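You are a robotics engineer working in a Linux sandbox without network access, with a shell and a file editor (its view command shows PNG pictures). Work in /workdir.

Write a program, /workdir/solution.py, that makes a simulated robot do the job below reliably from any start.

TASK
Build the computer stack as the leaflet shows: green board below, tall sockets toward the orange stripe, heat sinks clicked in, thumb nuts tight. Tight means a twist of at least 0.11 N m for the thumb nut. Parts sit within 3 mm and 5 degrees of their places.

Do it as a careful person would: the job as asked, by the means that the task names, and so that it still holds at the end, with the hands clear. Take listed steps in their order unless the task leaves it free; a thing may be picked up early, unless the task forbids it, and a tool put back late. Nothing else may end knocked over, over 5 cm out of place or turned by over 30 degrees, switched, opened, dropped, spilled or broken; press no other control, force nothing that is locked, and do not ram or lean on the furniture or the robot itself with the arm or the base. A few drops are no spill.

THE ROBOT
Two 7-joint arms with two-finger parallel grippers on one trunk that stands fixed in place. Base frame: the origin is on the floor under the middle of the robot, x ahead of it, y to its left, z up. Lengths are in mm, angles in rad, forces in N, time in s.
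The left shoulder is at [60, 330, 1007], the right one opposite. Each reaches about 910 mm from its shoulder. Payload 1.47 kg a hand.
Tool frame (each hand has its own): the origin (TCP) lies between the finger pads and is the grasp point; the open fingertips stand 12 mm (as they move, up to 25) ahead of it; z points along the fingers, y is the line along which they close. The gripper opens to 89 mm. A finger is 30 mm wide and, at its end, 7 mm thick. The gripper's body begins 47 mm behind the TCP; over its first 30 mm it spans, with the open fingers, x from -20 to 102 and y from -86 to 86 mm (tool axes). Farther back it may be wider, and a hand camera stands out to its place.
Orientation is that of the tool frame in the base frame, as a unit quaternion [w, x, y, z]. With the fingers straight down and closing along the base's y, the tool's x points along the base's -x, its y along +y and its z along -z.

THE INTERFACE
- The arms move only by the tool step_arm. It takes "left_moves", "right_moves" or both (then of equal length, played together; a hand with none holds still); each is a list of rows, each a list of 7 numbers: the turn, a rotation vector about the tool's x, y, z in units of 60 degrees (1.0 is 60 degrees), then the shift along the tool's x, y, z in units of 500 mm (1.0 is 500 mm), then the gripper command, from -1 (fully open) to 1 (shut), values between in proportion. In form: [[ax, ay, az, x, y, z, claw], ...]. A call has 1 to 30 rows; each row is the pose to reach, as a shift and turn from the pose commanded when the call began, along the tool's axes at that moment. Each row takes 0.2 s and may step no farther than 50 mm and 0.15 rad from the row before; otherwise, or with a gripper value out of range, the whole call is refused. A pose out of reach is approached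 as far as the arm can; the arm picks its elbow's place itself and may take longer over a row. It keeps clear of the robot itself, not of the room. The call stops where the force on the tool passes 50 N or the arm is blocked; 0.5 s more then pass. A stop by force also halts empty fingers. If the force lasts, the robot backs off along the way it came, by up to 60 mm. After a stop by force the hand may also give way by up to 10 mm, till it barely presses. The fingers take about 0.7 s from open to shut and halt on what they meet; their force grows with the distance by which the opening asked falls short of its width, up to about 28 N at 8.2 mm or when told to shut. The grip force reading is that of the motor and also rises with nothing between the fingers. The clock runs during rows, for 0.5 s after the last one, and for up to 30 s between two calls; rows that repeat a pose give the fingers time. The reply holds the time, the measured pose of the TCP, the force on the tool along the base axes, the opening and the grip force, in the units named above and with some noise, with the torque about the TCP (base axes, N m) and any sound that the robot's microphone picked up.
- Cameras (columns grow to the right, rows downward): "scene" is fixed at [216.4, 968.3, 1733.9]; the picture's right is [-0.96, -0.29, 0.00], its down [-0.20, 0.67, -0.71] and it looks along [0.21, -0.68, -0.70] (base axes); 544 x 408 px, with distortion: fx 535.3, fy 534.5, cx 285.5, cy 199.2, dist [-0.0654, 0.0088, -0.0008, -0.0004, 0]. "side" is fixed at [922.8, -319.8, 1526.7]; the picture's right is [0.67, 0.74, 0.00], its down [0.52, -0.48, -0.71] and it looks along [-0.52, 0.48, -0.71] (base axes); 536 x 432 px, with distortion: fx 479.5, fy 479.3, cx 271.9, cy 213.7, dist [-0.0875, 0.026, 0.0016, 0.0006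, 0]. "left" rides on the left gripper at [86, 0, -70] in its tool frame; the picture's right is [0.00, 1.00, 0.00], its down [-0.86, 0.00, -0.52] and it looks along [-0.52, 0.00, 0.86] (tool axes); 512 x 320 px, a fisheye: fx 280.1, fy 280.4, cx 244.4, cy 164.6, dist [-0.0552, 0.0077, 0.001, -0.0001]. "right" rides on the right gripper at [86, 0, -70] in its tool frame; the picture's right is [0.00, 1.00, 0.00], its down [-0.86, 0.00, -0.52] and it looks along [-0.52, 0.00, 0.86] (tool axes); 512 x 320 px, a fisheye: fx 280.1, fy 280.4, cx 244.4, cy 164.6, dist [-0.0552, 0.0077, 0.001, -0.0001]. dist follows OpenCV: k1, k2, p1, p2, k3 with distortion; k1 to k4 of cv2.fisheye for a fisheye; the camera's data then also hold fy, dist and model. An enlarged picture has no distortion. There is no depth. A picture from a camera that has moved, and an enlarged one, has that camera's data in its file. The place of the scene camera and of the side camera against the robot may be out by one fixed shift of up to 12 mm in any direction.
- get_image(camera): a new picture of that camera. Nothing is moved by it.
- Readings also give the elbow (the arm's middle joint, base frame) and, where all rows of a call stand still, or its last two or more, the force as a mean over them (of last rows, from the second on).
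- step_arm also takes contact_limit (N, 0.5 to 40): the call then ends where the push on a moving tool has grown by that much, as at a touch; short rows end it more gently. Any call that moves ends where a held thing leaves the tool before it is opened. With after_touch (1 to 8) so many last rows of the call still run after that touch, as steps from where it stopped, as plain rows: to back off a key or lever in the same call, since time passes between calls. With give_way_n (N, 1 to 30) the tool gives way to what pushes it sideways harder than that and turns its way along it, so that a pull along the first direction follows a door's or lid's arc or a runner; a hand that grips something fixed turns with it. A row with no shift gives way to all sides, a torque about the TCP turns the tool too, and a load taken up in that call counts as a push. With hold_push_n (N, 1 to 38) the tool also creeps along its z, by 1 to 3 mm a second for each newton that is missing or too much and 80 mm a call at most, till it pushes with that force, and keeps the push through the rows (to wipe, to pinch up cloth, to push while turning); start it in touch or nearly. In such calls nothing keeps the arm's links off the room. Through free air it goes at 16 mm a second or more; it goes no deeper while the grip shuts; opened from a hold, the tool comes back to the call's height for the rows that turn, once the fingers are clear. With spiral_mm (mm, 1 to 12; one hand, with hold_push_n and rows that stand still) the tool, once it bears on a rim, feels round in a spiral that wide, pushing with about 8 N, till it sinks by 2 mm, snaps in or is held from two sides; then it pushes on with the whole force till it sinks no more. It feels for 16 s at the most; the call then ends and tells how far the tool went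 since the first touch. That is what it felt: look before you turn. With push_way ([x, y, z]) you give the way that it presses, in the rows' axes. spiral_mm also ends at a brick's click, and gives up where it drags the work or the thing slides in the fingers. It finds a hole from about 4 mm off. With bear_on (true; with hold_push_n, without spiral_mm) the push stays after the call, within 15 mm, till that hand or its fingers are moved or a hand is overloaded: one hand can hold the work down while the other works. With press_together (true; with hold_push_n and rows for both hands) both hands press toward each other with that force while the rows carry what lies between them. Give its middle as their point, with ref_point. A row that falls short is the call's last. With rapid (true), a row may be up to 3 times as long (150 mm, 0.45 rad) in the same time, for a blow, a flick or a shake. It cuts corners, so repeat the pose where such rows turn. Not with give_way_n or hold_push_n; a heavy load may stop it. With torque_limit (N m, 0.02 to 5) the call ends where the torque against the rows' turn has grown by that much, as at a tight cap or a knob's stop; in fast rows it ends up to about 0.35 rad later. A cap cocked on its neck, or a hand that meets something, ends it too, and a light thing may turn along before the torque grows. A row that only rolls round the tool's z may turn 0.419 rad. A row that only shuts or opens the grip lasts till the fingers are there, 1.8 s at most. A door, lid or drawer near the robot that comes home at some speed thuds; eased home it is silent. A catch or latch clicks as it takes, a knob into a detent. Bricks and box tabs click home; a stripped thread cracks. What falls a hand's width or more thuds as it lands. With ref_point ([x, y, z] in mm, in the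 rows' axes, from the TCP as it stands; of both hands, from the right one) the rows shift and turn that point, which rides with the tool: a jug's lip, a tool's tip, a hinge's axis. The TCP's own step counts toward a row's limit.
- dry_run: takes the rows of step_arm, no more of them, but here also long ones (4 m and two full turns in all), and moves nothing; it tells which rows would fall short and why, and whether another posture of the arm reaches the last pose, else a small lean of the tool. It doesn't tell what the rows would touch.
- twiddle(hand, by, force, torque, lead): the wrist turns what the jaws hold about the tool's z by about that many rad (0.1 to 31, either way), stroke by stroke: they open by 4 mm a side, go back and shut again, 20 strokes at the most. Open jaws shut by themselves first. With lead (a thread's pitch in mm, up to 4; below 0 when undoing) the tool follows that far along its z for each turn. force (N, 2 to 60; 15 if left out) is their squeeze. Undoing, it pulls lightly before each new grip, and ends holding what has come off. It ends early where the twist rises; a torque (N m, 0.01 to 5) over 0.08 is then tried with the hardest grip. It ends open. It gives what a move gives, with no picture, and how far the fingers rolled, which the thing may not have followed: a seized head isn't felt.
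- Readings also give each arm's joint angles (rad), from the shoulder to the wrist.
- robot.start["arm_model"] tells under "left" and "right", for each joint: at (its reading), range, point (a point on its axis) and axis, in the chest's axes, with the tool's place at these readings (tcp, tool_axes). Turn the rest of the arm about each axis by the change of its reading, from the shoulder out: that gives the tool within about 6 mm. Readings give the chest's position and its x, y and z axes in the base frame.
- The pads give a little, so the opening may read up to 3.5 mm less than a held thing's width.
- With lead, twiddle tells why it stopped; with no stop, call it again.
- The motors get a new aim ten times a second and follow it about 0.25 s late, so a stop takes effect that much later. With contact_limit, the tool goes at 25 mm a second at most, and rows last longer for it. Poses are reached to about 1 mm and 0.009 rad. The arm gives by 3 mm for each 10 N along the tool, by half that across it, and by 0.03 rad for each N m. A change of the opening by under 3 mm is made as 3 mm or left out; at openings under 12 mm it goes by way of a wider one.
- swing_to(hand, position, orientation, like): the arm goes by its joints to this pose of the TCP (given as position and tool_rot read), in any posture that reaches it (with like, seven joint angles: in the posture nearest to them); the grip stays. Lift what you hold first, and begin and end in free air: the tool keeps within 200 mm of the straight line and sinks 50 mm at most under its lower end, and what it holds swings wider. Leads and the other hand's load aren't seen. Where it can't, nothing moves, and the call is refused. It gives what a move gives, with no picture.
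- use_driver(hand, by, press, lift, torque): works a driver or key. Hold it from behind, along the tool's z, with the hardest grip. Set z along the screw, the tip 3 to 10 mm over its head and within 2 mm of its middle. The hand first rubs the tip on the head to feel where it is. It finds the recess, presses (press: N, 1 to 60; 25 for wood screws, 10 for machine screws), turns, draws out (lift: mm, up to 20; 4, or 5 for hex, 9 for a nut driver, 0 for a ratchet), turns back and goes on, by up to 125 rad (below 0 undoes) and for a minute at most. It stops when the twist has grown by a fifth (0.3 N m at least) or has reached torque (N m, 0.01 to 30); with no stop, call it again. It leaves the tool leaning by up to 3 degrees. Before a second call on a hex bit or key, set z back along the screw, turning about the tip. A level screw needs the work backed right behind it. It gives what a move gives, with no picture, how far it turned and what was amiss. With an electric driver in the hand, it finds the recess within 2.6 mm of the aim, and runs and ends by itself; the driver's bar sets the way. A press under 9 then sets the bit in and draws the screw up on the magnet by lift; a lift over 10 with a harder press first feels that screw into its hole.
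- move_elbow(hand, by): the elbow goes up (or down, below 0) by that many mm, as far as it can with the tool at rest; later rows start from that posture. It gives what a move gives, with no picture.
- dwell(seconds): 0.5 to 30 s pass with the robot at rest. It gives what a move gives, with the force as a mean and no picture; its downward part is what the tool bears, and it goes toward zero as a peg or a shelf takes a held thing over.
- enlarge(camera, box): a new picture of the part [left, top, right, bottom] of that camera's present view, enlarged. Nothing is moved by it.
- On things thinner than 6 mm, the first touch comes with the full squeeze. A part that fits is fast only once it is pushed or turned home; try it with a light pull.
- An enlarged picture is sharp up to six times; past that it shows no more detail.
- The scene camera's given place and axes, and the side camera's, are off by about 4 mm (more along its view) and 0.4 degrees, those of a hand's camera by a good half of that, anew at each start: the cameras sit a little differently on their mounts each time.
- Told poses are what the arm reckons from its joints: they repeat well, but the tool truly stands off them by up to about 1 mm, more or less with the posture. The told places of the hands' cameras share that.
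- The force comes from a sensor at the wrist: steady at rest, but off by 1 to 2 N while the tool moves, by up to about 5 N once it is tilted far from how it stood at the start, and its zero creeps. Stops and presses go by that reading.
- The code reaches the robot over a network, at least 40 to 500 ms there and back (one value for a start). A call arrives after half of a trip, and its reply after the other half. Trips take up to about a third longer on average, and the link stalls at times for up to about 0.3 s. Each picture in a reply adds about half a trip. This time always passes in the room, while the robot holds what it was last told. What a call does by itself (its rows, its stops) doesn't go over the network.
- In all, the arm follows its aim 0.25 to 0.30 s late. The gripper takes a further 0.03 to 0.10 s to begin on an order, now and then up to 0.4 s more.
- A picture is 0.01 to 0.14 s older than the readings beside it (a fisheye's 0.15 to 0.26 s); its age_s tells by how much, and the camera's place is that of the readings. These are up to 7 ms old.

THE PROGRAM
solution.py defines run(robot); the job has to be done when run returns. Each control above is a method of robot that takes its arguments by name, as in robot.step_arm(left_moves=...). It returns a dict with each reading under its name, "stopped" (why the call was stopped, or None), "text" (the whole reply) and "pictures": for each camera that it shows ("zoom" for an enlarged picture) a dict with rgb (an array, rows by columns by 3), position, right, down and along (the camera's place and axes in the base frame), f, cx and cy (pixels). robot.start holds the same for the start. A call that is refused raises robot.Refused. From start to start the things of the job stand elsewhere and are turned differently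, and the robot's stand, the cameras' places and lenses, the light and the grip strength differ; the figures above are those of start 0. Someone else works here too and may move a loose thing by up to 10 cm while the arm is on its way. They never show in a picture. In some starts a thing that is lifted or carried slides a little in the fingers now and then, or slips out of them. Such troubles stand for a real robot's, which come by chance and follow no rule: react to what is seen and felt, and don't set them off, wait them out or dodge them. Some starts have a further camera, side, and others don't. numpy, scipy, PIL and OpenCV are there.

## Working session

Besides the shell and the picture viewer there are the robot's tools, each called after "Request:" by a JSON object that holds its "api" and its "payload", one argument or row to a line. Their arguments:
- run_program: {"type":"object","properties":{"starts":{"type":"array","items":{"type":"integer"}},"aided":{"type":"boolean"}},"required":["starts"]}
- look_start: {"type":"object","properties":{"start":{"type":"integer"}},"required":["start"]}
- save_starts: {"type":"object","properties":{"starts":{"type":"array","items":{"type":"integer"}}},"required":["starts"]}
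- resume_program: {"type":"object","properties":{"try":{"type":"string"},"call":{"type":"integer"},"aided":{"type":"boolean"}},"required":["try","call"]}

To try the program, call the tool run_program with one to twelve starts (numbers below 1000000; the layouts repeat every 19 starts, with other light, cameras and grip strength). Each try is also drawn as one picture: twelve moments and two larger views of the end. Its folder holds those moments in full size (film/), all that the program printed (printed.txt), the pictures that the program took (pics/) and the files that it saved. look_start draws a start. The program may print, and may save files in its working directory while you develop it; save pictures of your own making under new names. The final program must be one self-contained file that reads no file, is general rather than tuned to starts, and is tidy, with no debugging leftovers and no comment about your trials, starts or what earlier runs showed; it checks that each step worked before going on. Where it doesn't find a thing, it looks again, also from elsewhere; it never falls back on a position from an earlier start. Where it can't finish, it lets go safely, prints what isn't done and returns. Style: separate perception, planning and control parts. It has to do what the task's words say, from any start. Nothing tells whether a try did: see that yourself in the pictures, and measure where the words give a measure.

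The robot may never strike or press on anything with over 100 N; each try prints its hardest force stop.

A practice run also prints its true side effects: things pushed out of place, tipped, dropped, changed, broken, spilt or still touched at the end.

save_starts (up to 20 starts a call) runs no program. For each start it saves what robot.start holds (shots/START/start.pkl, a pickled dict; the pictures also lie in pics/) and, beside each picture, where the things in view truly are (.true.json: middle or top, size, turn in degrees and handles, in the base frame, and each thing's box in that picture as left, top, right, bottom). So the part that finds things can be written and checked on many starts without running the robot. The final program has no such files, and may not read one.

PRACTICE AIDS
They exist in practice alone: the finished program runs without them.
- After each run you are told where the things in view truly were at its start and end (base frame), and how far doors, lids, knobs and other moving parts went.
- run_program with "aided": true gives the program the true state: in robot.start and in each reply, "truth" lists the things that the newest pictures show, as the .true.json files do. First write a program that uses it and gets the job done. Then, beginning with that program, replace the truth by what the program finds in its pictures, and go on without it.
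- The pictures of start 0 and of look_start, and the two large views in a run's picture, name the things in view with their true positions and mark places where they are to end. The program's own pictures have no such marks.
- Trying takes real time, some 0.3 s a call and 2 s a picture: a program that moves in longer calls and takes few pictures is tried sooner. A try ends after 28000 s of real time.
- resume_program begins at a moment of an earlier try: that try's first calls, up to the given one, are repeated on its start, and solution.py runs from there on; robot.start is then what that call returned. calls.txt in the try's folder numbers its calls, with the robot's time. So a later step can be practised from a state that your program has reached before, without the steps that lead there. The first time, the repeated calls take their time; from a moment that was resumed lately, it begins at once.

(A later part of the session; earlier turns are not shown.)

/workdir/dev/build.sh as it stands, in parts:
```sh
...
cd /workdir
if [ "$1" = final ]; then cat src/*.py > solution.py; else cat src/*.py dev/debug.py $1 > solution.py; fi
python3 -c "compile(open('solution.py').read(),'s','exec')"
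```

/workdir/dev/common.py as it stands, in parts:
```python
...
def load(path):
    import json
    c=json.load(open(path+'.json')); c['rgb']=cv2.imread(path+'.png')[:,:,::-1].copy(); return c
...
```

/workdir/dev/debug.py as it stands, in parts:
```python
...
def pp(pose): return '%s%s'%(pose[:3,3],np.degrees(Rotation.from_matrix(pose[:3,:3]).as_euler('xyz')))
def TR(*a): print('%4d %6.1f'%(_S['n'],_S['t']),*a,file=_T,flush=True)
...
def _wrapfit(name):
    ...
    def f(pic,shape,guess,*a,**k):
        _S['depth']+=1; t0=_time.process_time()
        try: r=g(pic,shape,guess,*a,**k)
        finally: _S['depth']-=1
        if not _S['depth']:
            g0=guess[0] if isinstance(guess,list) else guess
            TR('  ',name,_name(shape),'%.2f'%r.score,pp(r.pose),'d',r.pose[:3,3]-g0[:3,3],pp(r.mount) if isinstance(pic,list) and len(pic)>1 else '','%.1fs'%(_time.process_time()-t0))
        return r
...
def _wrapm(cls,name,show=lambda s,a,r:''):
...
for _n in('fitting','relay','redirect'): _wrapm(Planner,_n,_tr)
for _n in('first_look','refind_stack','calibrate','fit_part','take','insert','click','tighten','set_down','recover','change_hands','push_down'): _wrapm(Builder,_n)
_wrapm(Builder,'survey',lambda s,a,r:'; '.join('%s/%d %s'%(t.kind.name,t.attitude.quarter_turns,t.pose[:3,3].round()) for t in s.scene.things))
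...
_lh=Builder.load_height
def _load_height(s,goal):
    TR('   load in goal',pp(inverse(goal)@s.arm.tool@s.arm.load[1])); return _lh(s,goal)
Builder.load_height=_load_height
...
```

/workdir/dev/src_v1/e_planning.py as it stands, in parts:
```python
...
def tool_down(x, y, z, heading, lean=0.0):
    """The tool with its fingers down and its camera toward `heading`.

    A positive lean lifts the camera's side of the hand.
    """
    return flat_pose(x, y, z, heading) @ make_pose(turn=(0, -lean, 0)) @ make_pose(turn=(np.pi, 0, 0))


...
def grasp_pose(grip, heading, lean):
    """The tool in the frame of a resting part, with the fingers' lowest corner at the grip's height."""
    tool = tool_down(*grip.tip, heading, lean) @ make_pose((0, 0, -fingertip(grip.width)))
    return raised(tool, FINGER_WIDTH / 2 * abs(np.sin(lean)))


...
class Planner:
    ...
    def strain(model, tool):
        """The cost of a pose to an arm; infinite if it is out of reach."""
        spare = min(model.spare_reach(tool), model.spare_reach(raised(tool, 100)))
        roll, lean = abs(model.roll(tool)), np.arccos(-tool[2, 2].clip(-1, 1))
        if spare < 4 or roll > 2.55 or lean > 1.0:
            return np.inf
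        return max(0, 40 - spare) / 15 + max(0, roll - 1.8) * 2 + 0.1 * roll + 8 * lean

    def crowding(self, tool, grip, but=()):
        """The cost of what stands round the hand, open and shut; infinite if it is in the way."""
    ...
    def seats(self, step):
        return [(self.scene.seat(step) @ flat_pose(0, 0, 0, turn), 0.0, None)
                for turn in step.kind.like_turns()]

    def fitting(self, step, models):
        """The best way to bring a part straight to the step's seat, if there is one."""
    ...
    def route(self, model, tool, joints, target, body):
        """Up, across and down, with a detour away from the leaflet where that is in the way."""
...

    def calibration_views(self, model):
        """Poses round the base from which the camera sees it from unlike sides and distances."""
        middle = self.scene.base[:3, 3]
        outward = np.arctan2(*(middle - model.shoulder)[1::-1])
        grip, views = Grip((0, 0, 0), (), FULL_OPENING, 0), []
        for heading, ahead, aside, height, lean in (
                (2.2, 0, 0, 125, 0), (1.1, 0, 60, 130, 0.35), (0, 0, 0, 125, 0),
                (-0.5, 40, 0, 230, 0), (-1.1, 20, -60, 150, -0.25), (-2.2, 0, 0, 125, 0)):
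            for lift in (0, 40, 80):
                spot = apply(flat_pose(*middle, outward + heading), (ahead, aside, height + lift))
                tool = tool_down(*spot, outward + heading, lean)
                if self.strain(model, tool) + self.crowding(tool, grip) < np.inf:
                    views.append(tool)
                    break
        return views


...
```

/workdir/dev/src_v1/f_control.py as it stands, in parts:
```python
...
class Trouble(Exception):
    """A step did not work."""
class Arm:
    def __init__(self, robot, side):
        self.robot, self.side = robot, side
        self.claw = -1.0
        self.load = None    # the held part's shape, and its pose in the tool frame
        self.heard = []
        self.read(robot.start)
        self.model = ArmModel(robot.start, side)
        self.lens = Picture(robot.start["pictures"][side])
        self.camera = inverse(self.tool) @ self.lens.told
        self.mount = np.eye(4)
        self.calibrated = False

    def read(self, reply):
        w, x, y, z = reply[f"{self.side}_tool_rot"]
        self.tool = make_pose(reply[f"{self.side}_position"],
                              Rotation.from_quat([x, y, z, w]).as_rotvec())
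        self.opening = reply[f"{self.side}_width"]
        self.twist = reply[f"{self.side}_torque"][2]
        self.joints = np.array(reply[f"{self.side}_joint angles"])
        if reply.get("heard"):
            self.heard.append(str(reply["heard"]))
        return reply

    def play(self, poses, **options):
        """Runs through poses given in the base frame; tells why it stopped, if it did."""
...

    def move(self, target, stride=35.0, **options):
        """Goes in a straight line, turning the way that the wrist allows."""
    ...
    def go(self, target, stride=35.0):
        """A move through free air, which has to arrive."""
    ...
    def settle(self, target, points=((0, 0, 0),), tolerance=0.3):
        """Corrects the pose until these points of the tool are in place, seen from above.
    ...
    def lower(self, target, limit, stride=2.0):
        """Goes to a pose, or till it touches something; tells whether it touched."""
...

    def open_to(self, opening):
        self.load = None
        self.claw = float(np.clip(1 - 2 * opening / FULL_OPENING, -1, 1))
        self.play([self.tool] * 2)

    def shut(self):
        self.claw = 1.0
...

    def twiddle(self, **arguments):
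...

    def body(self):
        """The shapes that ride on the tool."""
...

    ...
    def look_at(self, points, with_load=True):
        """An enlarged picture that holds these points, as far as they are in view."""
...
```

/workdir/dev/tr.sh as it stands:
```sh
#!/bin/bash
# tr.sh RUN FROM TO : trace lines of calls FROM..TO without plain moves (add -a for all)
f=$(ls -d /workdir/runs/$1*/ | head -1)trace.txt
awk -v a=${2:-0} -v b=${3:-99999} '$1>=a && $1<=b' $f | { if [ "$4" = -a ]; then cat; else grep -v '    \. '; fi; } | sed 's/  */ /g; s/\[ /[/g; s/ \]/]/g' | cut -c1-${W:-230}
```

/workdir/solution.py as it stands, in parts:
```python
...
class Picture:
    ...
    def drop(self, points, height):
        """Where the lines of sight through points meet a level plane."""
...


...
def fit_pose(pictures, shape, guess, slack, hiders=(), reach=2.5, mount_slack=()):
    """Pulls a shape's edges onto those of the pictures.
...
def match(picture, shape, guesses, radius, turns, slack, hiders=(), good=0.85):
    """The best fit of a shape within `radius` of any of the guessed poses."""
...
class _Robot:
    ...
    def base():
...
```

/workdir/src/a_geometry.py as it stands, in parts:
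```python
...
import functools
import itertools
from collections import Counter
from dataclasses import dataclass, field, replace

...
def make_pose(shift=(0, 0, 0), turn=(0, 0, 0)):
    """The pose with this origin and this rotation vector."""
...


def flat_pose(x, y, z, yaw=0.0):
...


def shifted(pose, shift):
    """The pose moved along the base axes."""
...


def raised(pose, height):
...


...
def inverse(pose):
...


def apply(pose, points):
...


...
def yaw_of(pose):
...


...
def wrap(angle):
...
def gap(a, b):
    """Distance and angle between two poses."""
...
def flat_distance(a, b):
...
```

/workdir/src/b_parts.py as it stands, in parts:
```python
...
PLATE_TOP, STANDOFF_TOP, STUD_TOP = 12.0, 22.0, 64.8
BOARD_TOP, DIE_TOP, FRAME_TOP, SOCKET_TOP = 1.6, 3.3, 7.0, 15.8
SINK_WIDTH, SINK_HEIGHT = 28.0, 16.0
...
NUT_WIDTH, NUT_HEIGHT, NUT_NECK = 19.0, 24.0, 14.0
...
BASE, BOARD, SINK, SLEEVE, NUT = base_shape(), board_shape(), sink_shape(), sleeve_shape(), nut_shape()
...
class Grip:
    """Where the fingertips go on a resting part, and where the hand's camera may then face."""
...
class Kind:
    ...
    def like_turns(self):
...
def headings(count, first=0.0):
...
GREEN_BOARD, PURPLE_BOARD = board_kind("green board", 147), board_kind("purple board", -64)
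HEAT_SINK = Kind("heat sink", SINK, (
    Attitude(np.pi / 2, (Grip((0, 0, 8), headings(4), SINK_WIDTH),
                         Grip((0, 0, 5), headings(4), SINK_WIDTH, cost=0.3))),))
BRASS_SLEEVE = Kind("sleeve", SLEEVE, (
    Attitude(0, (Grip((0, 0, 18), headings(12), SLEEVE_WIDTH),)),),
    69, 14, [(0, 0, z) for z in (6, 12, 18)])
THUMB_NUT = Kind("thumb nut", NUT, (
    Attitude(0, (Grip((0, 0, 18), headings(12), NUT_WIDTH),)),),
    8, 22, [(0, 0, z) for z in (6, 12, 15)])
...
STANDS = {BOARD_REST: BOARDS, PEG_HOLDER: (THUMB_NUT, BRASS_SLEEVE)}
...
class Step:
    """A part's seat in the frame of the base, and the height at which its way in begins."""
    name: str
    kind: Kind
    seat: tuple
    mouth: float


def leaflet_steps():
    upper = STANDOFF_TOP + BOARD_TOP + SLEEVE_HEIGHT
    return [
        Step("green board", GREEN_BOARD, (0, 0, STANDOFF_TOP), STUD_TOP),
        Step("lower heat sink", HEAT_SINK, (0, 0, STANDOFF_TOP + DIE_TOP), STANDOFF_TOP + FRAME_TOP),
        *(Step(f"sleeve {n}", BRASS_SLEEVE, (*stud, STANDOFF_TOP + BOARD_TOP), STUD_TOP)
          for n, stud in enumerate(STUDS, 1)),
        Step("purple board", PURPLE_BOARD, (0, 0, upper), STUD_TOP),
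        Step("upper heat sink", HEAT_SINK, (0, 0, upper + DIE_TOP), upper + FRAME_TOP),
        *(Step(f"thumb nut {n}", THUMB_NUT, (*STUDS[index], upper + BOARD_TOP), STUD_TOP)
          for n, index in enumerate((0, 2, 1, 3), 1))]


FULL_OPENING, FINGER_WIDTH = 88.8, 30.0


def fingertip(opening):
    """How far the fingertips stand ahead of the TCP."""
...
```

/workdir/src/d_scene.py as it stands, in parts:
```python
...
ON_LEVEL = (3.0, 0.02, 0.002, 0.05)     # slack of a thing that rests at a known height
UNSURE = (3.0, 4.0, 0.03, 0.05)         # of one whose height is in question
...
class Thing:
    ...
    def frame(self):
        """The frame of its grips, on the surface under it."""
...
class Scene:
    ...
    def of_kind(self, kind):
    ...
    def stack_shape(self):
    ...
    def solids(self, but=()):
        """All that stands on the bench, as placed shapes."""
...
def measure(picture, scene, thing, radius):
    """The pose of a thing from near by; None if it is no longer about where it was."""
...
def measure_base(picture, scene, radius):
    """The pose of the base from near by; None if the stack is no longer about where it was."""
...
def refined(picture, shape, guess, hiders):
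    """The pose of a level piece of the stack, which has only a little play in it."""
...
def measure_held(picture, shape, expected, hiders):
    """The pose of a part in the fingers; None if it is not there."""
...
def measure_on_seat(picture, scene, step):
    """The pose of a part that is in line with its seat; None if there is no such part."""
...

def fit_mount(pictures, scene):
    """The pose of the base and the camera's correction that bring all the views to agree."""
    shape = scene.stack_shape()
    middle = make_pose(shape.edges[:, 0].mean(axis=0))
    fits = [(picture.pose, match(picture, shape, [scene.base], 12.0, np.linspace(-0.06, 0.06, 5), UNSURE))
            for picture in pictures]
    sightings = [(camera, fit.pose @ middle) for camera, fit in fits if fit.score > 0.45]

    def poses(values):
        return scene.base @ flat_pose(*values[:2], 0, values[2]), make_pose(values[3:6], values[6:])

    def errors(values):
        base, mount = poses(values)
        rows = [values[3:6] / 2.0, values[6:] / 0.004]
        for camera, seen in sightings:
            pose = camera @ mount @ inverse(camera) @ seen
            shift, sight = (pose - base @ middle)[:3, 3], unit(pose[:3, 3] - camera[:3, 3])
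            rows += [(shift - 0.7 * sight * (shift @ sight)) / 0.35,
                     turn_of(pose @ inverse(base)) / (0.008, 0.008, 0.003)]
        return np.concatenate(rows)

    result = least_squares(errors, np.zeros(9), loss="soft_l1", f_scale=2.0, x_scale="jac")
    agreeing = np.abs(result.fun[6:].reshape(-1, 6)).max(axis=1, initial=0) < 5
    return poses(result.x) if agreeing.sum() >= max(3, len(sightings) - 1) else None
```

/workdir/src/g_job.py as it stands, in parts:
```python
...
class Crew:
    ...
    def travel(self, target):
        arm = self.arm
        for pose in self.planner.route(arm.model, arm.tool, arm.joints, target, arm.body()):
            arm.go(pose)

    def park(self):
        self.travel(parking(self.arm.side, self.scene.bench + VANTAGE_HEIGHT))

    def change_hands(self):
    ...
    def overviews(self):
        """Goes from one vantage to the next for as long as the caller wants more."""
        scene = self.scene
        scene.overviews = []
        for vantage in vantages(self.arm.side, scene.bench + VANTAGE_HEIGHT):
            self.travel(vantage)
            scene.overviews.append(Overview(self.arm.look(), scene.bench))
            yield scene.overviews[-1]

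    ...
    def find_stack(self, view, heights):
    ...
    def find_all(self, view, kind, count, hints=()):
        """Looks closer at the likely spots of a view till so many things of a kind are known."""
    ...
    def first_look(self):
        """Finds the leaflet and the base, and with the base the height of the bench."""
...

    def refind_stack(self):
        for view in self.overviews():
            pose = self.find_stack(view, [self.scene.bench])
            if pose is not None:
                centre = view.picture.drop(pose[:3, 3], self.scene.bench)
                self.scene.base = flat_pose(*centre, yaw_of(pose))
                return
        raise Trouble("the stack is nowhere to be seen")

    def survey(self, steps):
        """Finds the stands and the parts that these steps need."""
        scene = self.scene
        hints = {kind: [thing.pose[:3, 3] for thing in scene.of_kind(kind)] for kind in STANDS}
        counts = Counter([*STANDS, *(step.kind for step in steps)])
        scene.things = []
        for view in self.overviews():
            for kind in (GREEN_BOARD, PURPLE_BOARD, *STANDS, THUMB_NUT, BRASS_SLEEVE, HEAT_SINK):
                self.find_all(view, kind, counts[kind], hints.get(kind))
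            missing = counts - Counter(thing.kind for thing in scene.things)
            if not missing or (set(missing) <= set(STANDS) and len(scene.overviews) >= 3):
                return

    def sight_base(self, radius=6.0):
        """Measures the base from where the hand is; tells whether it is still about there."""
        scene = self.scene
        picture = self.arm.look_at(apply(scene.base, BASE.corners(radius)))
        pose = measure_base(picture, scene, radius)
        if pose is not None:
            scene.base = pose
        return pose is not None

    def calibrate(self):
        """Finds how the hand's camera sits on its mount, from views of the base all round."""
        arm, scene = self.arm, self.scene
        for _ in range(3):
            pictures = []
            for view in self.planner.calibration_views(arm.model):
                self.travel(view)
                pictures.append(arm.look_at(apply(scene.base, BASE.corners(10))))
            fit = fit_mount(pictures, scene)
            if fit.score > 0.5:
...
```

```bash
cd /workdir && python3 - <<'EOF'
p='src/g_job.py'; s=open(p).read()
a=s.index('    def refind_stack(self):')
head=s[:a]
s=head+'''    def refind_stack(self):
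        for view in self.overviews():
            pose = self.find_stack(view, [self.scene.bench])
            if pose is not None:
                centre = view.picture.drop(pose[:3, 3], self.scene.bench)
                self.scene.base = flat_pose(*centre, yaw_of(pose))
                return
        raise Trouble("the stack is nowhere to be seen")

    def survey(self, steps):
        """Finds the stands and the parts that these steps need."""
        scene = self.scene
        hints = {kind: [thing.pose[:3, 3] for thing in scene.of_kind(kind)] for kind in STANDS}
        counts = Counter([*STANDS, *(step.kind for step in steps)])
        scene.things = []
        for view in self.overviews():
            for kind in (GREEN_BOARD, PURPLE_BOARD, *STANDS, THUMB_NUT, BRASS_SLEEVE, HEAT_SINK):
                self.find_all(view, kind, counts[kind], hints.get(kind))
            missing = counts - Counter(thing.kind for thing in scene.things)
            if not missing or (set(missing) <= set(STANDS) and len(scene.overviews) >= 3):
                return

    def sight_base(self, radius=6.0):
        """Measures the base from where the hand is; tells whether it is still about there."""
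        scene = self.scene
        picture = self.arm.look_at(apply(scene.base, BASE.corners(radius)))
        pose = measure_base(picture, scene, radius)
        if pose is not None:
            scene.base = pose
        return pose is not None

    def overlook(self, step):
        """Brings the camera over a step's seat, and finds the stack anew if it has moved."""
        for _ in range(2):
            self.travel(self.planner.overlook(self.arm.model, step))
            if self.sight_base(12.0):
                return
            self.refind_stack()
        raise Trouble("the stack cannot be made out")

    def feel_bench(self):
        """Touches the base plate, whose height the pictures tell only roughly."""
        arm, scene = self.arm, self.scene
        arm.open_to(PLATE_TOUCH.width)
        self.travel(raised(self.planner.plate_touch(arm.model), 75))
        fit = glimpse_stack(arm.look_at(apply(scene.base, BASE.corners(12))), scene)
        if fit is None:
            raise Trouble("the base is not where it was")
        scene.base = flat_pose(*fit[:3, 3], yaw_of(fit))
        tool = self.planner.plate_touch(arm.model)
        if arm.lower(raised(tool, 9), 4, stride=10) or not arm.lower(raised(tool, -8), 3, stride=1):
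            raise Trouble("the base plate is not where it seems to be")
        scene.base = raised(scene.base, arm.tool[2, 3] - tool[2, 3])
        scene.bench = scene.base[2, 3]
        arm.go(raised(tool, 75))
        arm.open_to(FULL_OPENING)

    def calibrate(self):
        """Finds how the hand's camera sits on its mount, from views of the base all round."""
        arm, scene, pictures = self.arm, self.scene, []
        for view in self.planner.calibration_views(arm.model):
            self.travel(view)
            pictures.append(arm.look_at(apply(scene.base, BASE.corners(10))))
        found = fit_mount(pictures, scene)
        if found is None:
            raise Trouble("the views of the base do not agree")
        scene.base, arm.mount = found[0], arm.mount @ found[1]
        arm.calibrated = True


# ======================================================================================
# Control: taking and fitting the parts
# ======================================================================================

HOVER = 45.0
NUDGES = ((0, 0), (0, 0), (1.3, 0), (-1.3, 0), (0, 1.3), (0, -1.3))
THREAD_PITCH, NUT_TORQUE, NUT_PROOF = 0.8, 0.15, 0.135
ATTEMPTS = 7


class Builder(Crew):

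    def take(self, transfer):
        """Picks a part up; it is then the arm's load."""
        if transfer.model is not self.arm.model:
            self.change_hands()
        if not self.arm.calibrated:
            self.calibrate()
        arm, scene, thing, grip = self.arm, self.scene, transfer.thing, transfer.grip
        shape = thing.kind.shape
        arm.open_to(grip.width + grip.play)
        self.travel(raised(thing.pose @ transfer.hold, HOVER))
        pose = measure(arm.look_at(apply(thing.pose, shape.corners(10))), scene, thing, 10.0)
        if pose is None:
            raise Trouble(f"the {thing.kind.name} is not where it was")
        thing.pose = pose
        tool = pose @ transfer.hold
        arm.go(raised(tool, HOVER))
        if arm.lower(tool, 5, stride=10):
            raise Trouble(f"the fingers met something on the way to the {thing.kind.name}")
        arm.settle(tool, tolerance=0.5)
        arm.shut()
        if abs(arm.opening - grip.width) > 2.5:
            raise Trouble(f"the fingers did not close on the {thing.kind.name}")
        picture = arm.look_at(apply(pose, shape.corners(3)))
        pose = fit_pose(picture, shape, pose, ON_LEVEL, scene.solids(but=[thing]), reach=1.5).pose
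        scene.things.remove(thing)
        arm.load = (shape, inverse(arm.tool) @ pose)
        arm.heard.clear()
        arm.go(raised(arm.tool, 16), stride=4)

    def check_load(self, grip):
        """Measures how the part sits in the fingers now; gives the tool in the part's frame."""
        arm, pose = self.arm, None
        shape, expected = arm.load[0], arm.tool @ arm.load[1]
        if arm.opening > EMPTY_OPENING:
            picture = arm.look_at(apply(expected, shape.corners(8)), with_load=False)
            pose = measure_held(picture, shape, expected, self.scene.solids())
        if pose is None:
            raise Trouble("the part is no longer where it was in the fingers")
        arm.load = (shape, inverse(arm.tool) @ pose)
        return inverse(arm.load[1])

    def load_height(self, goal):
        return (self.arm.tool @ self.arm.load[1])[2, 3] - goal[2, 3]

    def redirect(self, transfer, goals):
        transfer = self.planner.redirect(replace(transfer, hold=inverse(self.arm.load[1])), goals)
        if transfer is None:
            raise Trouble("the part cannot be brought there as it is held")
        return transfer

    def sight_seat(self, step, goal):
        """The goal as it shows from here; None if the stack is no longer there."""
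        scene, before = self.scene, self.scene.base
        if not self.sight_base():
            return None
        turn = yaw_of(inverse(before) @ goal)
        turn = min(step.kind.like_turns(), key=lambda like: abs(wrap(like - turn)))
        seat = scene.seat(step)
        if step.kind is HEAT_SINK:
            board = raised(seat, -DIE_TOP)
            picture = self.arm.look_at(apply(board, BOARD.corners(3)))
            seat = raised(refined(picture, BOARD, board, [(BASE, scene.base)]), DIE_TOP)
        return seat @ flat_pose(0, 0, 0, turn)

    def insert(self, step, transfer):
        """Brings the held part into its mouth and down as far as it goes lightly."""
        arm, depth, goal = self.arm, step.mouth - step.seat[2], transfer.goal
        points = [(0, 0, 0)] if not step.kind.attitudes[0].period else step.kind.shape.corners()[::2]
        for nudge in NUDGES:
            self.travel(raised(goal, depth + 20) @ inverse(arm.load[1]))
            hold = self.check_load(transfer.grip)
            goal = self.sight_seat(step, goal)
            if goal is None:
                self.refind_stack()
                goal = self.redirect(transfer, self.planner.seats(step)).goal
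                continue
            aim = shifted(goal @ hold, arm.tool[:3, :2] @ nudge * (1, 1, 0))
            arm.go(raised(aim, depth + 8), stride=10)
            arm.lower(raised(aim, depth + 2.5), 6)
            arm.settle(raised(aim, depth + 2.5), apply(arm.load[1], points))
            arm.lower(raised(aim, -2), 6)
            if self.load_height(goal) > step.lands + 1:
                arm.bear_down(8)
                arm.lower(raised(arm.tool, -2 - self.load_height(goal)), 6)
            self.check_load(transfer.grip)
            if self.load_height(goal) < step.lands + step.leeway:
                return goal
            if abs(self.load_height(goal) - depth) < 4:
                arm.shift_load_along_sight(depth - self.load_height(goal))
        raise Trouble(f"the {step.name} does not go in")

    def put_down(self, transfer):
        """Sets the held part on the bench."""
        arm = self.arm
        self.travel(raised(transfer.goal, 25) @ transfer.hold)
        hold = self.check_load(transfer.grip)
        arm.go(raised(transfer.goal, 12) @ hold, stride=10)
        if not arm.lower(raised(transfer.goal, -5) @ hold, 3):
            raise Trouble("the part did not meet the bench")
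        self.let_go()

    def let_go(self):
        self.arm.open_to(min(self.arm.opening + 10, FULL_OPENING))
        self.arm.go(raised(self.arm.tool, HOVER), stride=15)

    def see_on_seat(self, step):
        corners = step.kind.shape.corners(5)
        points = apply(self.scene.seat(step), np.concatenate([corners, corners + (0, 0, 8)]))
        return measure_on_seat(self.arm.look_at(points), self.scene, step)

    def seen_height(self, step):
        """How far the step's part stands over its seat; infinite if it is not there."""
        pose = self.see_on_seat(step)
        return np.inf if pose is None else pose[2, 3] - self.scene.seat(step)[2, 3]

    def click(self, step):
        """Presses a heat sink home with the shut fingers."""
        arm, seat = self.arm, self.scene.seat(step)
        top = tool_down(*seat[:2, 3], seat[2, 3] + SINK_HEIGHT + fingertip(0), yaw_of(arm.tool))
        arm.go(raised(top, 20))
        arm.shut()
        arm.settle(raised(top, 6), tolerance=0.8)
        arm.lower(raised(top, -2), 4)
        for force in (28, 36):
            if "snap" not in arm.heard:
                arm.bear_down(force)
        arm.move(raised(arm.tool, 30), stride=10)
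        arm.open_to(SINK_WIDTH + 10)
        arm.go(raised(top, HOVER))
        if "snap" not in arm.heard:
            raise Trouble(f"the {step.name} did not click")

    def centre_on_nut(self, step):
        """Puts the open fingers round the nut, with the wrist half way; gives the nut's height."""
        arm, seat = self.arm, self.scene.seat(step)
        outward = np.arctan2(*(seat[:3, 3] - arm.model.shoulder)[1::-1])
        arm.go(tool_down(*arm.tool[:3, 3], outward))
        nut = self.see_on_seat(step) if self.sight_base() else None
        if nut is None:
            raise Trouble("the nut is not on its stud")
        tool = flat_pose(*nut[:3, 3]) @ grasp_pose(THUMB_NUT.attitudes[0].grips[0], outward, 0.0)
        if arm.tool[2, 3] > tool[2, 3] + 5:
            arm.go(raised(tool, 12))
            arm.lower(tool, 5)
        arm.settle(tool, tolerance=0.4)
        return nut[2, 3] - seat[2, 3]

    def twist_borne(self):
        """Turns the nut on in small steps, and gives the greatest twist that it stood."""
        arm, most = self.arm, 0.0
        rest = arm.twist
        arm.shut()
        for _ in range(10):
            arm.play([arm.tool @ make_pose(turn=(0, 0, 0.07))])
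            most = max(most, arm.twist - rest)
            if most >= NUT_TORQUE:
                break
        arm.open_to(NUT_WIDTH + 10)
        return most

    def tighten(self, step):
        """Turns the nut down its stud till it is tight."""
        arm = self.arm
        if arm.load is None:
            arm.open_to(NUT_WIDTH + 10)
            self.centre_on_nut(step)
        arm.load = None
        for _ in range(8):
            stop = arm.twiddle(by=13.5, lead=THREAD_PITCH, torque=NUT_TORQUE)["stopped"]
            if stop and "torque asked" not in stop:
                raise Trouble(stop)
            height = self.centre_on_nut(step)
            if height < (1.5 if stop else 0.9) and self.twist_borne() >= NUT_PROOF:
                return
        raise Trouble("the nut does not get tight")

    def bring(self, step):
        """Gets a part of the step's kind into its seat."""
        transfer = self.planner.fitting(step, [self.arm.model, self.idle.model])
        if transfer is None:
            raise Trouble(f"no {step.kind.name} can be brought to its seat")
        self.take(transfer)
        self.insert(step, transfer)

    def secure(self, step):
        """Makes the part in the seat fast, lets go of it and checks that it is home."""
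        if step.kind is THUMB_NUT:
            self.tighten(step)
        if self.arm.load or step.kind is THUMB_NUT:
            self.let_go()
        if step.kind is HEAT_SINK and self.seen_height(step) < step.lands + step.leeway:
            self.click(step)
        if self.seen_height(step) > 2.0:
            raise Trouble(f"the {step.name} is not on its seat")

    def free_hand(self):
        """Gets the hand empty and up."""
        arm = self.arm
        if arm.load and arm.opening > EMPTY_OPENING:
            raise RuntimeError("holding")
        arm.load = None
        self.let_go()
        self.travel(raised(arm.tool, 30))
        arm.open_to(FULL_OPENING)

    def take_stock(self, steps):
        """Looks at all anew after a mishap; tells whether the next part is in its seat."""
        self.free_hand()
        self.overlook(steps[0])
        seated = self.seen_height(steps[0]) < steps[0].lands + steps[0].leeway
        if not seated:
            self.survey(steps)
        return seated

    def get_ready(self, steps):
        self.first_look()
        self.feel_bench()
        self.calibrate()
        self.survey(steps)

    def build(self, steps):
        self.arm, self.idle = self.idle, self.arm
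        self.change_hands()
        persist("getting ready", lambda again: self.get_ready(steps))
        for index, step in enumerate(steps):
            persist(step.name, functools.partial(self.do_step, steps[index:]))
            self.scene.fitted.append(step)

    def do_step(self, steps, again):
        if not (again and self.take_stock(steps)):
            self.bring(steps[0])
        self.secure(steps[0])


def persist(name, action):
    """Runs an action till it works; it is told whether it has failed before."""
    for attempt in range(ATTEMPTS):
        try:
            return action(attempt > 0)
        except Trouble as trouble:
            print(f"{name}: {trouble}")
    raise Trouble(f"{name} failed {ATTEMPTS} times")


def run(robot):
    builder, steps = Builder(robot), leaflet_steps()
    try:
        builder.build(steps)
    except (Trouble, robot.Refused) as trouble:
        left = [step.name for step in steps if step not in builder.scene.fitted]
        print(f"Stopped: {trouble}. Not done: {', '.join(left)}.")
    builder.park()
'''
s=s.replace('''        arm = self.arm
        for pose in self.planner.route(arm.model, arm.tool, arm.joints, target, arm.body()):
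            arm.go(pose)
''','''        arm = self.arm
        if np.less(gap(arm.tool, target), (np.inf, 0.1)).all() and flat_distance(arm.tool, target) < 3:
            return arm.go(target)
        for pose in self.planner.route(arm.model, arm.tool, arm.joints, target, arm.body()):
            arm.go(pose)
''')
s=s.replace("ATTEMPTS = 7","ATTEMPTS = 3")
open(p,'w').write(s)

p='src/f_control.py'; s=open(p).read()
s=s.replace('''    def open_to(self, opening):''','''    def bear_down(self, force):
        self.play([self.tool] * 8, hold_push_n=force, push_way=(-self.tool[2, :3]).tolist())

    def shift_load_along_sight(self, rise):
        """Corrects the held part's height; where it shows in the picture stays the same."""
        shape, pose = self.load[0], self.tool @ self.load[1]
        sight = apply(pose, shape.middle()) - (self.tool @ self.camera @ self.mount)[:3, 3]
        self.load = (shape, inverse(self.tool) @ shifted(pose, sight * rise / sight[2]))

    def open_to(self, opening):''')
s=s.replace('''        self.heard = []
''','''        self.heard = set()
''').replace('''        if reply.get("heard"):
            self.heard.append(str(reply["heard"]))
''','''        self.heard.update(re.findall(r"\\w+", str(reply.get("heard") or "")))
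''')
open(p,'w').write(s)
p='src/a_geometry.py'; s=open(p).read()
s=s.replace('import itertools\n','import itertools\nimport re\n'); open(p,'w').write(s)

p='src/b_parts.py'; s=open(p).read()
s=s.replace('''    """A part's seat in the frame of the base, and the height at which its way in begins."""
    name: str
    kind: Kind
    seat: tuple
    mouth: float
''','''    """A part's seat in the frame of the base, and the height at which its way in begins.

    Until it is made fast the part `lands` that far over its seat, give or take the `leeway`.
    """
    name: str
    kind: Kind
    seat: tuple
    mouth: float
    lands: float = 0.0
    leeway: float = 3.0
''')
s=s.replace('''(0, 0, STANDOFF_TOP + DIE_TOP), STANDOFF_TOP + FRAME_TOP),''','''(0, 0, STANDOFF_TOP + DIE_TOP), STANDOFF_TOP + FRAME_TOP,
             1.3, 1.4),''').replace("upper + FRAME_TOP),","upper + FRAME_TOP, 1.3, 1.4),").replace("upper + BOARD_TOP), STUD_TOP)\n          for n, index","upper + BOARD_TOP), STUD_TOP, 4.5, 2.3)\n          for n, index")
s=s.replace('''FULL_OPENING, FINGER_WIDTH = 88.8, 30.0
''','''FULL_OPENING, EMPTY_OPENING, FINGER_WIDTH = 88.8, 3.0, 30.0
PLATE_TOUCH = Grip((0, 0, PLATE_TOP), headings(2), 27)
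''')
open(p,'w').write(s)

p='src/d_scene.py'; s=open(p).read()
s=s.replace('''def fit_mount(pictures, scene):''','''def glimpse_stack(picture, scene):
    """The pose of the base as a camera tells it whose mount is not yet known."""
    fit = match(picture, scene.stack_shape(), [scene.base], 12.0, np.linspace(-0.06, 0.06, 5), UNSURE)
    return fit.pose if fit.score > 0.45 else None


def fit_mount(pictures, scene):''')
s=s.replace('''    shape = scene.stack_shape()
    middle = make_pose(shape.edges[:, 0].mean(axis=0))
    fits = [(picture.pose, match(picture, shape, [scene.base], 12.0, np.linspace(-0.06, 0.06, 5), UNSURE))
            for picture in pictures]
    sightings = [(camera, fit.pose @ middle) for camera, fit in fits if fit.score > 0.45]
''','''    middle = make_pose(scene.stack_shape().edges[:, 0].mean(axis=0))
    glimpses = [(picture.pose, glimpse_stack(picture, scene)) for picture in pictures]
    sightings = [(camera, pose @ middle) for camera, pose in glimpses if pose is not None]
''')
open(p,'w').write(s)

p='src/e_planning.py'; s=open(p).read()
s=s.replace('''    def calibration_views(self, model):''','''    def plate_touch(self, model):
        """The pose in which the fingertips stand on the middle of the base plate."""
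        return min((self.scene.base @ grasp_pose(PLATE_TOUCH, heading, 0.0)
                    for heading in PLATE_TOUCH.headings), key=lambda tool: self.strain(model, tool))

    def overlook(self, model, step):
        """A pose over a step's seat from which the camera has the seat in view."""
        x, y, _ = self.scene.seat(step)[:3, 3]
        outward = np.arctan2(*((x, y, 0) - model.shoulder)[1::-1])
        views = [tool_down(x, y, self.scene.bench + height, outward + heading)
                 for height in (150, 190) for heading in (0, 0.8, -0.8, 1.6, -1.6)]
        return min(views, key=lambda tool: self.strain(model, tool) + self.crowding(tool, OPEN_HAND))

    def calibration_views(self, model):''')
s=s.replace("grip, views = Grip((0, 0, 0), (), FULL_OPENING, 0), []","views = []").replace("self.crowding(tool, grip) < np.inf:\n                    views","self.crowding(tool, OPEN_HAND) < np.inf:\n                    views")
open(p,'w').write(s)
p='src/b_parts.py'; s=open(p).read()
s=s.replace("PLATE_TOUCH = Grip(","OPEN_HAND = Grip((0, 0, 0), (), FULL_OPENING, 0)\nPLATE_TOUCH = Grip(")
open(p,'w').write(s)
p='dev/debug.py'; s=open(p).read()
s=s.replace("pp(r.mount) if isinstance(pic,list) and len(pic)>1 else '',","")
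s=s.replace("for _n in('first_look','refind_stack','calibrate','fit_part','take','insert','click','tighten','set_down','recover','change_hands','push_down'): _wrapm(Builder,_n)",
"for _n in('first_look','refind_stack','bring','secure','take','insert','click','tighten','put_down','take_stock','free_hand','change_hands','overlook'): _wrapm(Builder,_n)\n_wrapm(Builder,'calibrate',lambda s,a,r:pp(s.scene.base)+pp(s.arm.mount))\n_wrapm(Builder,'feel_bench',lambda s,a,r:'%.1f'%s.scene.bench)")
s=s.replace("    TR('   load in goal',pp(inverse(goal)@s.arm.tool@s.arm.load[1])); return _lh(s,goal)","    t=pp(inverse(goal)@s.arm.tool@s.arm.load[1])\n    if t!=_S.get('lh'): TR('   load in goal',t)\n    _S['lh']=t; return _lh(s,goal)")
open(p,'w').write(s)
EOF
dev/build.sh && python3 -m pyflakes solution.py 2>/dev/null | head; python3 dev/plan.py 0 9
```

```text
 0 [6, 6] L0.6   L1.5   L1.2   L1.2   L1.2   L1.2   L0.4   L1.6   L1.1   L0.1   L0.1   L0.9   1.6s
 9 [6, 1] L5.5/11 L5.1/11 L1.2   L1.2   L1.2   L1.2   L13.5/20s L7.8/20 L1.1   L0.0   L0.1   L0.9   1.5s
```

Request:
{"api": "run_program", "payload": {
  "starts": [42]
}}

```text
start 42: the program ran to its end; ended at 337 s after 241 calls; force stops 0; side effects: st sink0 is still touched; picture: runs/019_start42/film.png
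truly, at the start (base frame, mm): stack base middle [601.0, -10.0, 772.0], turned 128.0 degrees; green circuit board middle [646.0, 163.0, 765.0], turned -141.0 degrees; purple circuit board middle [709.0, 85.0, 765.0], turned -141.0 degrees; brass sleeve middle [387.0, 2.0, 763.0], turned -135.0 degrees; brass sleeve middle [418.0, -29.0, 763.0], turned -135.0 degrees; brass sleeve middle [449.0, -60.0, 763.0], turned -135.0 degrees; brass sleeve middle [481.0, -91.0, 763.0], turned -135.0 degrees; heat sink middle [756.0, 28.0, 748.0], turned 51.0 degrees; heat sink middle [653.0, -108.0, 748.0], turned 164.0 degrees; thumb nut middle [355.0, -30.0, 760.0], turned 45.0 degrees; thumb nut middle [386.0, -62.0, 760.0], turned 45.0 degrees; thumb nut middle [417.0, -93.0, 760.0], turned 45.0 degrees; thumb nut middle [448.0, -124.0, 760.0], turned 45.0 degrees; peg holder middle [418.0, -61.0, 748.0], turned -135.0 degrees
truly, at the end (base frame, mm): stack base middle [601.0, -10.0, 772.0], turned 128.0 degrees; green circuit board middle [602.0, -10.0, 770.0], turned 128.0 degrees; purple circuit board middle [709.0, 85.0, 765.0], turned -141.0 degrees; brass sleeve middle [387.0, 2.0, 763.0], turned -135.0 degrees; brass sleeve middle [418.0, -29.0, 763.0], turned -135.0 degrees; brass sleeve middle [449.0, -60.0, 763.0], turned -135.0 degrees; brass sleeve middle [481.0, -91.0, 763.0], turned -135.0 degrees; heat sink middle [604.0, -11.0, 792.0], turned 38.0 degrees; heat sink middle [606.0, -14.0, 776.0], turned 128.0 degrees; thumb nut middle [355.0, -30.0, 760.0], turned 45.0 degrees; thumb nut middle [386.0, -62.0, 760.0], turned 45.0 degrees; thumb nut middle [417.0, -93.0, 760.0], turned 45.0 degrees; thumb nut middle [448.0, -124.0, 760.0], turned 45.0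 degrees; board rest middle [678.0, 124.0, 748.0], turned -141.0 degrees; peg holder middle [418.0, -61.0, 748.0], turned -135.0 degrees; stack leaflet middle [876.0, -179.0, 873.0], turned -119.0 degrees
lower heat sink: the lower heat sink is not on its seat
lower heat sink: the arm does not get there
^^^^^^^^^^^^^^^^^^^^^^^^^^^^^
  File "solution.py", line 1756, in persist
    return action(attempt > 0)
  File "solution.py", line 1747, in do_step
    if not (again and self.take_stock(steps)):
                      ~~~~~~~~~~~~~~~^^^^^^^
  File "solution.py", line 1811, in f
    try: r=g(s,*a,**k)
           ~^^^^^^^^^^
  File "solution.py", line 1725, in take_stock
    self.free_hand()
    ~~~~~~~~~~~~~~^^
  File "solution.py", line 1811, in f
    try: r=g(s,*a,**k)
           ~^^^^^^^^^^
  File "solution.py", line 1717, in free_hand
    raise RuntimeError("holding")
RuntimeError: holding

t 337.0 calls 241
```

```bash
cd /workdir && W=190 dev/tr.sh 019_start42 0 175 | grep -v 'match \(SLEEVE\|NUT\|HOLDER\|REST\)' | awk '$1<45 || $1>68'
```

```text
 0 0.0 > change_hands
 3 9.6 > first_look
 8 19.2 match STACK 0.25 [936.61 447.03 712.33][0. 0.02 -74.53] d [73.83 73.44 -27.67] 3.6s
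 9 19.2 match STACK 0.25 [936.5 446.99 712.64][0. 0.02 -74.77] d [52.88 67.71 -27.36] 3.8s
 10 19.2 match STACK 0.26 [887.01 421.06 764.9][0.01 0.05 -69.78] d [-25.04 28.52 24.9] 3.7s
 16 40.2 match STACK 0.32 [702.76 300.83 764.96][-0.03 -0. -132.78] d [27.19 -32.61 24.96] 6.2s
 17 40.2 match STACK 0.72 [601.59 -7.99 736.9][0.04 -0.15 128.14] d [47.33 -23. -3.1] 1.0s
 21 54.3 > feel_bench
 25 60.1 match STACK 0.84 [601.25 -9.3 737.22][-0.07 -0.15 128.24] d [-0.34 -1.31 0.31] 0.1s
 26 63.8 l step 7 {'contact_limit': 4} [601.7 -10.1 783.5] F [-0.1 0.4 0.2] Tz 0.0 w 26.8 q7 -0.2 
 27 66.1 l step 18 {'contact_limit': 3} [601.7 -9.4 777.3] F [0. 0.4 0.7] Tz 0.0 w 26.8 q7 -0.2 stopped in row 8 (left hand): TOUCH 
 29 69.4 < feel_bench 740.8
 29 69.4 > calibrate
 41 88.1 match STACK 0.84 [601.65 -11.08 737.65][-0.18 -0.28 128.06] d [0.4 -1.78 -3.18] 0.1s
 41 88.1 match STACK 0.82 [601.81 -9.37 737.55][-0.2 -0.08 128.24] d [0.57 -0.07 -3.27] 0.1s
 41 88.1 match STACK 0.88 [600.91 -9.34 737.4][-0.1 0.09 128.28] d [-0.34 -0.05 -3.43] 0.1s
 41 88.1 match STACK 0.81 [602.07 -8.48 737.92][0.42 -0.13 128.44] d [0.83 0.82 -2.91] 0.1s
 41 88.1 match STACK 0.73 [602.21 -10.1 737.23][-0.2 0.12 128.19] d [0.96 -0.81 -3.6] 0.1s
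 41 88.1 < calibrate [601.58 -10.11 740.82][0. 0. 128.23][0.26 0.69 -3.21][-0.08 -0. 0.01]
 41 88.1 > survey 
 69 115.5 match SINK 0.99 [652.36 -107.44 740.82][-0.01 -0.02 74.42] d [4.79 4.01 -0.] 0.1s
 71 121.2 < survey green board/0 [647. 163. 758.]; purple board/0 [710. 85. 758.]; peg holder/0 [418. -60. 741.]; thumb nut/0 [387. -62. 749.]; thumb nut/0 [356. -31. 749.]; thumb nut/0 [449
 71 121.2 > bring green board
 71 121.2 > fitting green board 
 71 121.2 < fitting L cost 0.5 tip (0, 0, -3) at [646.68 162.66 775.84][179.91 -0. 39.18] -> [601.58 -10.11 780.84][180. 0. -51.77]
 71 121.2 > take 
 76 127.8 match BOARD 0.91 [646.29 162.87 757.22][0.07 -0.11 -140.79] d [-0.41 0.23 -0.6] 0.1s
 76 127.8 fit_pose BOARD 0.90 [646.59 163.1 757.81][0.03 0.11 -140.8] d [-0.03 -0.04 -0.01] 0.0s
 77 130.7 l step 5 {'contact_limit': 5} [646.5 162.6 775.9] F [0.2 0.5 0.3] Tz 0.0 w 69.7 q7 1.0 
 79 132.7 fit_pose BOARD 0.91 [646.82 163.44 757.79][0.06 0.31 -140.71] d [0.23 0.35 -0.02] 0.0s
 80 134.9 > insert green board 
 85 143.1 > check_load 
 86 143.1 match BOARD 0.87 [600.43 -9.78 825.57][-0.07 -0.83 128.26] d [-0.64 0.01 -0.01] 0.1s
 86 143.1 < check_load [0.52 0.28 18.43][-179.85 0.21 179.95]
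 87 143.1 match STACK 0.92 [601.6 -10.41 739.74][-0.03 0.06 128.22] d [0.02 -0.31 -1.08] 0.1s
 87 143.1 fit_pose BASE 0.83 [601.68 -10.52 740.82][0.01 -0.02 128.14] d [-0.27 0.36 -0.01] 0.0s
 89 146.6 l step 3 {'contact_limit': 6} [601.7 -9.7 827.4] F [0.1 -0.1 -0.4] Tz 0.0 w 58.0 q7 -0.2 
 92 154.0 l step 18 {'contact_limit': 6} [601.5 -10.1 791.5] F [0.1 0. -0.4] Tz 0.0 w 58.0 q7 -0.2 
 93 156.1 l step 7 {'contact_limit': 6} [601.9 -10.4 781.6] F [-0.8 0.8 3.5] Tz 0.01 w 58.0 q7 -0.2 
 93 156.1 load in goal [-0.75 0.02 0.35][0.1 0.4 -0.39]
 93 156.1 > check_load 
 94 156.1 match BOARD 0.84 [602.52 -10.93 763.17][0.11 0.34 127.82] d [0.39 0.2 -0.01] 0.1s
 94 156.1 < check_load [0.59 -0.15 18.44][-179.85 0.28 179.87]
 94 156.1 load in goal [-0.84 -0.41 0.35][0.11 0.34 -0.32]
 94 156.1 > secure green board
 96 159.5 > seen_height green board
 97 159.5 fit_pose BOARD 0.88 [602.15 -10.22 762.02][0.27 -0.44 127.94] d [0.47 0.3 -0.8] 0.0s
 97 159.5 fit_pose BOARD 0.48 [601.8 -10.42 764.89][1.59 -0.19 127.88] d [0.12 0.1 -0.43] 0.0s
 97 159.5 fit_pose BOARD 0.37 [601.64 -10.57 767.71][-0.08 -0.35 128.18] d [-0.04 -0.05 -0.11] 0.0s
 97 159.5 fit_pose BOARD 0.32 [601.59 -10.5 769.87][1.03 0.41 127.82] d [-0.09 0.02 -0.45] 0.0s
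 97 159.5 fit_pose BOARD 0.24 [601.62 -10.51 771.82][0.72 -0.34 128.05] d [-0.06 0.01 -1.] 0.0s
 97 159.5 fit_pose BOARD 0.28 [601.62 -10.57 775.16][-0.77 -0.29 127.99] d [-0.06 -0.05 -0.17] 0.0s
 97 159.5 fit_pose BOARD 0.28 [601.73 -10.43 777.68][0.8 0.23 128.2] d [0.06 0.09 -0.14] 0.0s
 97 159.5 fit_pose BOARD 0.23 [601.71 -10.54 780.85][0.33 -0.07 127.73] d [0.04 -0.02 0.52] 0.0s
 97 159.5 fit_pose BOARD 0.27 [601.71 -10.45 782.68][0.81 -0.62 128.07] d [0.03 0.07 -0.14] 0.0s
 97 159.5 fit_pose BOARD 0.22 [601.74 -10.44 785.43][0.97 0.37 128.24] d [0.07 0.08 0.11] 0.0s
 97 159.5 fit_pose BOARD 0.23 [601.73 -10.49 787.54][0.53 -0.88 128.28] d [0.06 0.03 -0.28] 0.0s
 97 159.5 fit_pose BOARD 0.24 [601.67 -10.53 790.62][-0.67 0.38 128.1] d [-0. -0.01 0.3] 0.0s
 97 159.5 fit_pose BOARD 0.19 [601.71 -10.49 792.99][-0.07 0.84 128.3] d [0.03 0.04 0.17] 0.0s
 97 159.5 fit_pose BOARD 0.25 [601.64 -10.57 795.93][-0.37 -0.7 127.93] d [-0.04 -0.05 0.61] 0.0s
 97 159.5 fit_pose BOARD 0.34 [601.62 -10.6 798.24][-0.81 0.66 128.1] d [-0.06 -0.08 0.42] 0.0s
 97 159.5 fit_pose BOARD 0.28 [601.7 -10.42 800.][-0.31 0.67 128.39] d [0.03 0.1 -0.32] 0.0s
 97 159.5 fit_pose BOARD 0.30 [601.67 -10.54 802.86][-0.26 -0.55 128.24] d [-0. -0.02 0.04] 0.0s
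 97 159.5 fit_pose BOARD 0.25 [601.65 -10.48 804.16][0.57 1.39 128.05] d [-0.02 0.05 -1.16] 0.0s
 97 159.5 < seen_height -0.8
 97 159.5 > bring lower heat sink
 97 159.5 > fitting lower heat sink 
 97 159.5 < fitting R cost 3.2 tip (0, 0, 8) at [652.35 -107.45 773.22][-179.98 -0.01 -15.58] -> [601.68 -10.52 798.52][180. 0. -51.86]
 97 159.5 > take 
 97 159.5 > change_hands
 100 167.4 > calibrate
 117 194.2 match STACK 0.74 [603.19 -7.14 743.64][-0.04 -0.29 128.02] d [1.51 3.38 2.81] 0.1s
 117 194.2 match STACK 0.74 [603.42 -10.3 743.53][0.15 -0.08 127.86] d [1.74 0.22 2.7] 0.1s
 117 194.2 match STACK 0.70 [601.86 -10.07 743.6][0.09 -0.39 127.91] d [0.18 0.45 2.78] 0.1s
 117 194.2 match STACK 0.64 [600.74 -9.65 742.99][-0.36 -0.29 128.2] d [-0.93 0.87 2.17] 0.1s
 117 194.2 match STACK 0.59 [599.98 -6.82 742.64][-0.6 -0.51 128.2] d [-1.7 3.7 1.82] 0.1s
 117 194.2 < calibrate [601.77 -8.53 740.82][0. 0. 128.12][-1.7 -1.67 1.78][0.11 -0.01 -0.1]
 123 203.2 match SINK 0.93 [653.64 -106.77 741.72][0.29 -0.16 74.58] d [1.29 0.67 0.89] 0.0s
 123 203.2 fit_pose SINK 0.94 [653.15 -106.67 740.82][0.02 0. 74.67] d [0.01 -0.03 0.] 0.0s
 125 207.3 r step 5 {'contact_limit': 5} [653.1 -107.3 772.6] F [-0.6 0. 0.4] Tz 0.02 w 38.0 q7 0.5 
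 128 210.3 fit_pose SINK 0.99 [652.51 -106.35 740.82][0.02 -0.01 75.51] d [-0.65 0.32 0.] 0.0s
 129 212.4 > insert lower heat sink 
 133 218.3 > check_load 
 134 218.3 match SINK 0.66 [603.93 -12.87 789.32][-0.05 -0.18 37.98] d [1.83 -2.53 -0.] 0.0s
 134 218.3 match SINK 0.81 [599.34 -7.19 785.88][2.48 -0.29 37.83] d [-2.75 3.14 -3.44] 0.2s
 134 218.3 < check_load [-5.13 0.33 36.][-177.31 0.19 -90.4]
 135 218.3 match STACK 0.69 [602.11 -9.51 741.26][-0.08 0.04 128.17] d [0.34 -0.98 0.44] 0.2s
 135 218.3 fit_pose BASE 0.82 [601.86 -9.37 740.83][-0.14 0.11 128.28] d [-0.03 -0.09 0.] 0.0s
 136 218.3 fit_pose BOARD 0.82 [602.1 -9.32 762.83][-0.03 -0. 128.07] d [0.24 0.04 0.01] 0.0s
 138 222.2 r step 4 {'contact_limit': 6} [604.6 -11.8 808.] F [-0.4 0.1 0.1] Tz 0.02 w 28.1 q7 1.3 
 143 230.1 r step 5 {'contact_limit': 6} [605.1 -11.6 802.] F [-0.5 0.5 2.2] Tz 0.02 w 28.1 q7 1.3 
 143 230.1 load in goal [0.39 -0.16 -0.32][0.08 0.21 0.22]
 143 230.1 > check_load 
 144 230.1 match SINK 0.81 [602.96 -9.17 765.81][-0.05 0.39 38.38] d [0.45 0.04 0.] 0.0s
 144 230.1 < check_load [-4.88 -0.05 36.01][-177.44 0.01 -90.49]
 144 230.1 load in goal [0.77 -0.41 -0.32][-0.05 0.39 0.3]
 144 230.1 > secure lower heat sink
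 146 233.4 > seen_height lower heat sink
 147 233.4 fit_pose SINK 0.56 [601.91 -9.35 765.97][1.67 -0.68 128.17] d [0.05 0.02 -0.15] 0.0s
 147 233.4 fit_pose SINK 0.56 [601.88 -9.34 768.49][2.08 0.3 128.44] d [0.02 0.02 -0.13] 0.0s
 147 233.4 < seen_height inf
 147 233.4 > seen_height lower heat sink
 148 233.4 fit_pose SINK 0.57 [601.91 -9.34 766.01][1.74 -0.67 128.18] d [0.05 0.02 -0.12] 0.0s
 148 233.4 fit_pose SINK 0.56 [601.89 -9.33 768.36][2.12 0.33 128.51] d [0.03 0.03 -0.26] 0.0s
 148 233.4 < seen_height inf
 148 233.4 !! secure the lower heat sink is not on its seat
 148 233.4 > take_stock 
 148 233.4 > free_hand
 152 239.5 > overlook lower heat sink
 156 245.0 match STACK 0.59 [602.31 -8.58 741.11][-0. -0.15 128.04] d [0.45 0.79 0.29] 0.1s
 156 245.0 fit_pose BASE 0.76 [601.88 -8.69 740.83][-0.1 -0.1 128.3] d [-0.36 -0. 0.] 0.0s
 156 245.0 > seen_height lower heat sink
 157 245.0 fit_pose SINK 0.51 [601.88 -8.68 764.64][0.53 0.57 128.57] d [-0. 0.01 -1.48] 0.0s
 157 245.0 fit_pose SINK 0.43 [601.87 -8.69 769.12][-0.23 0.11 128.49] d [-0.01 0. 0.5] 0.0s
 157 245.0 < seen_height inf
 157 245.0 > survey 
 170 251.0 match SINK 0.17 [14.5 -367.95 757.82][-0. -0. 81.56] d [17.67 -10.24 17.] 0.1s
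 171 251.0 match SINK 0.82 [754.65 27.07 740.82][-0. -0.01 50.74] d [3.89 10.85 0.] 0.1s
 172 251.0 match SINK 0.12 [475.84 -114.52 757.82][-0. -0. 45.6] d [-10.13 -3.4 17.] 0.2s
 173 251.0 match SINK 0.10 [595.67 139.97 740.82][0. 0. 34.87] d [-3.5 -9.65 -0.] 0.2s
```

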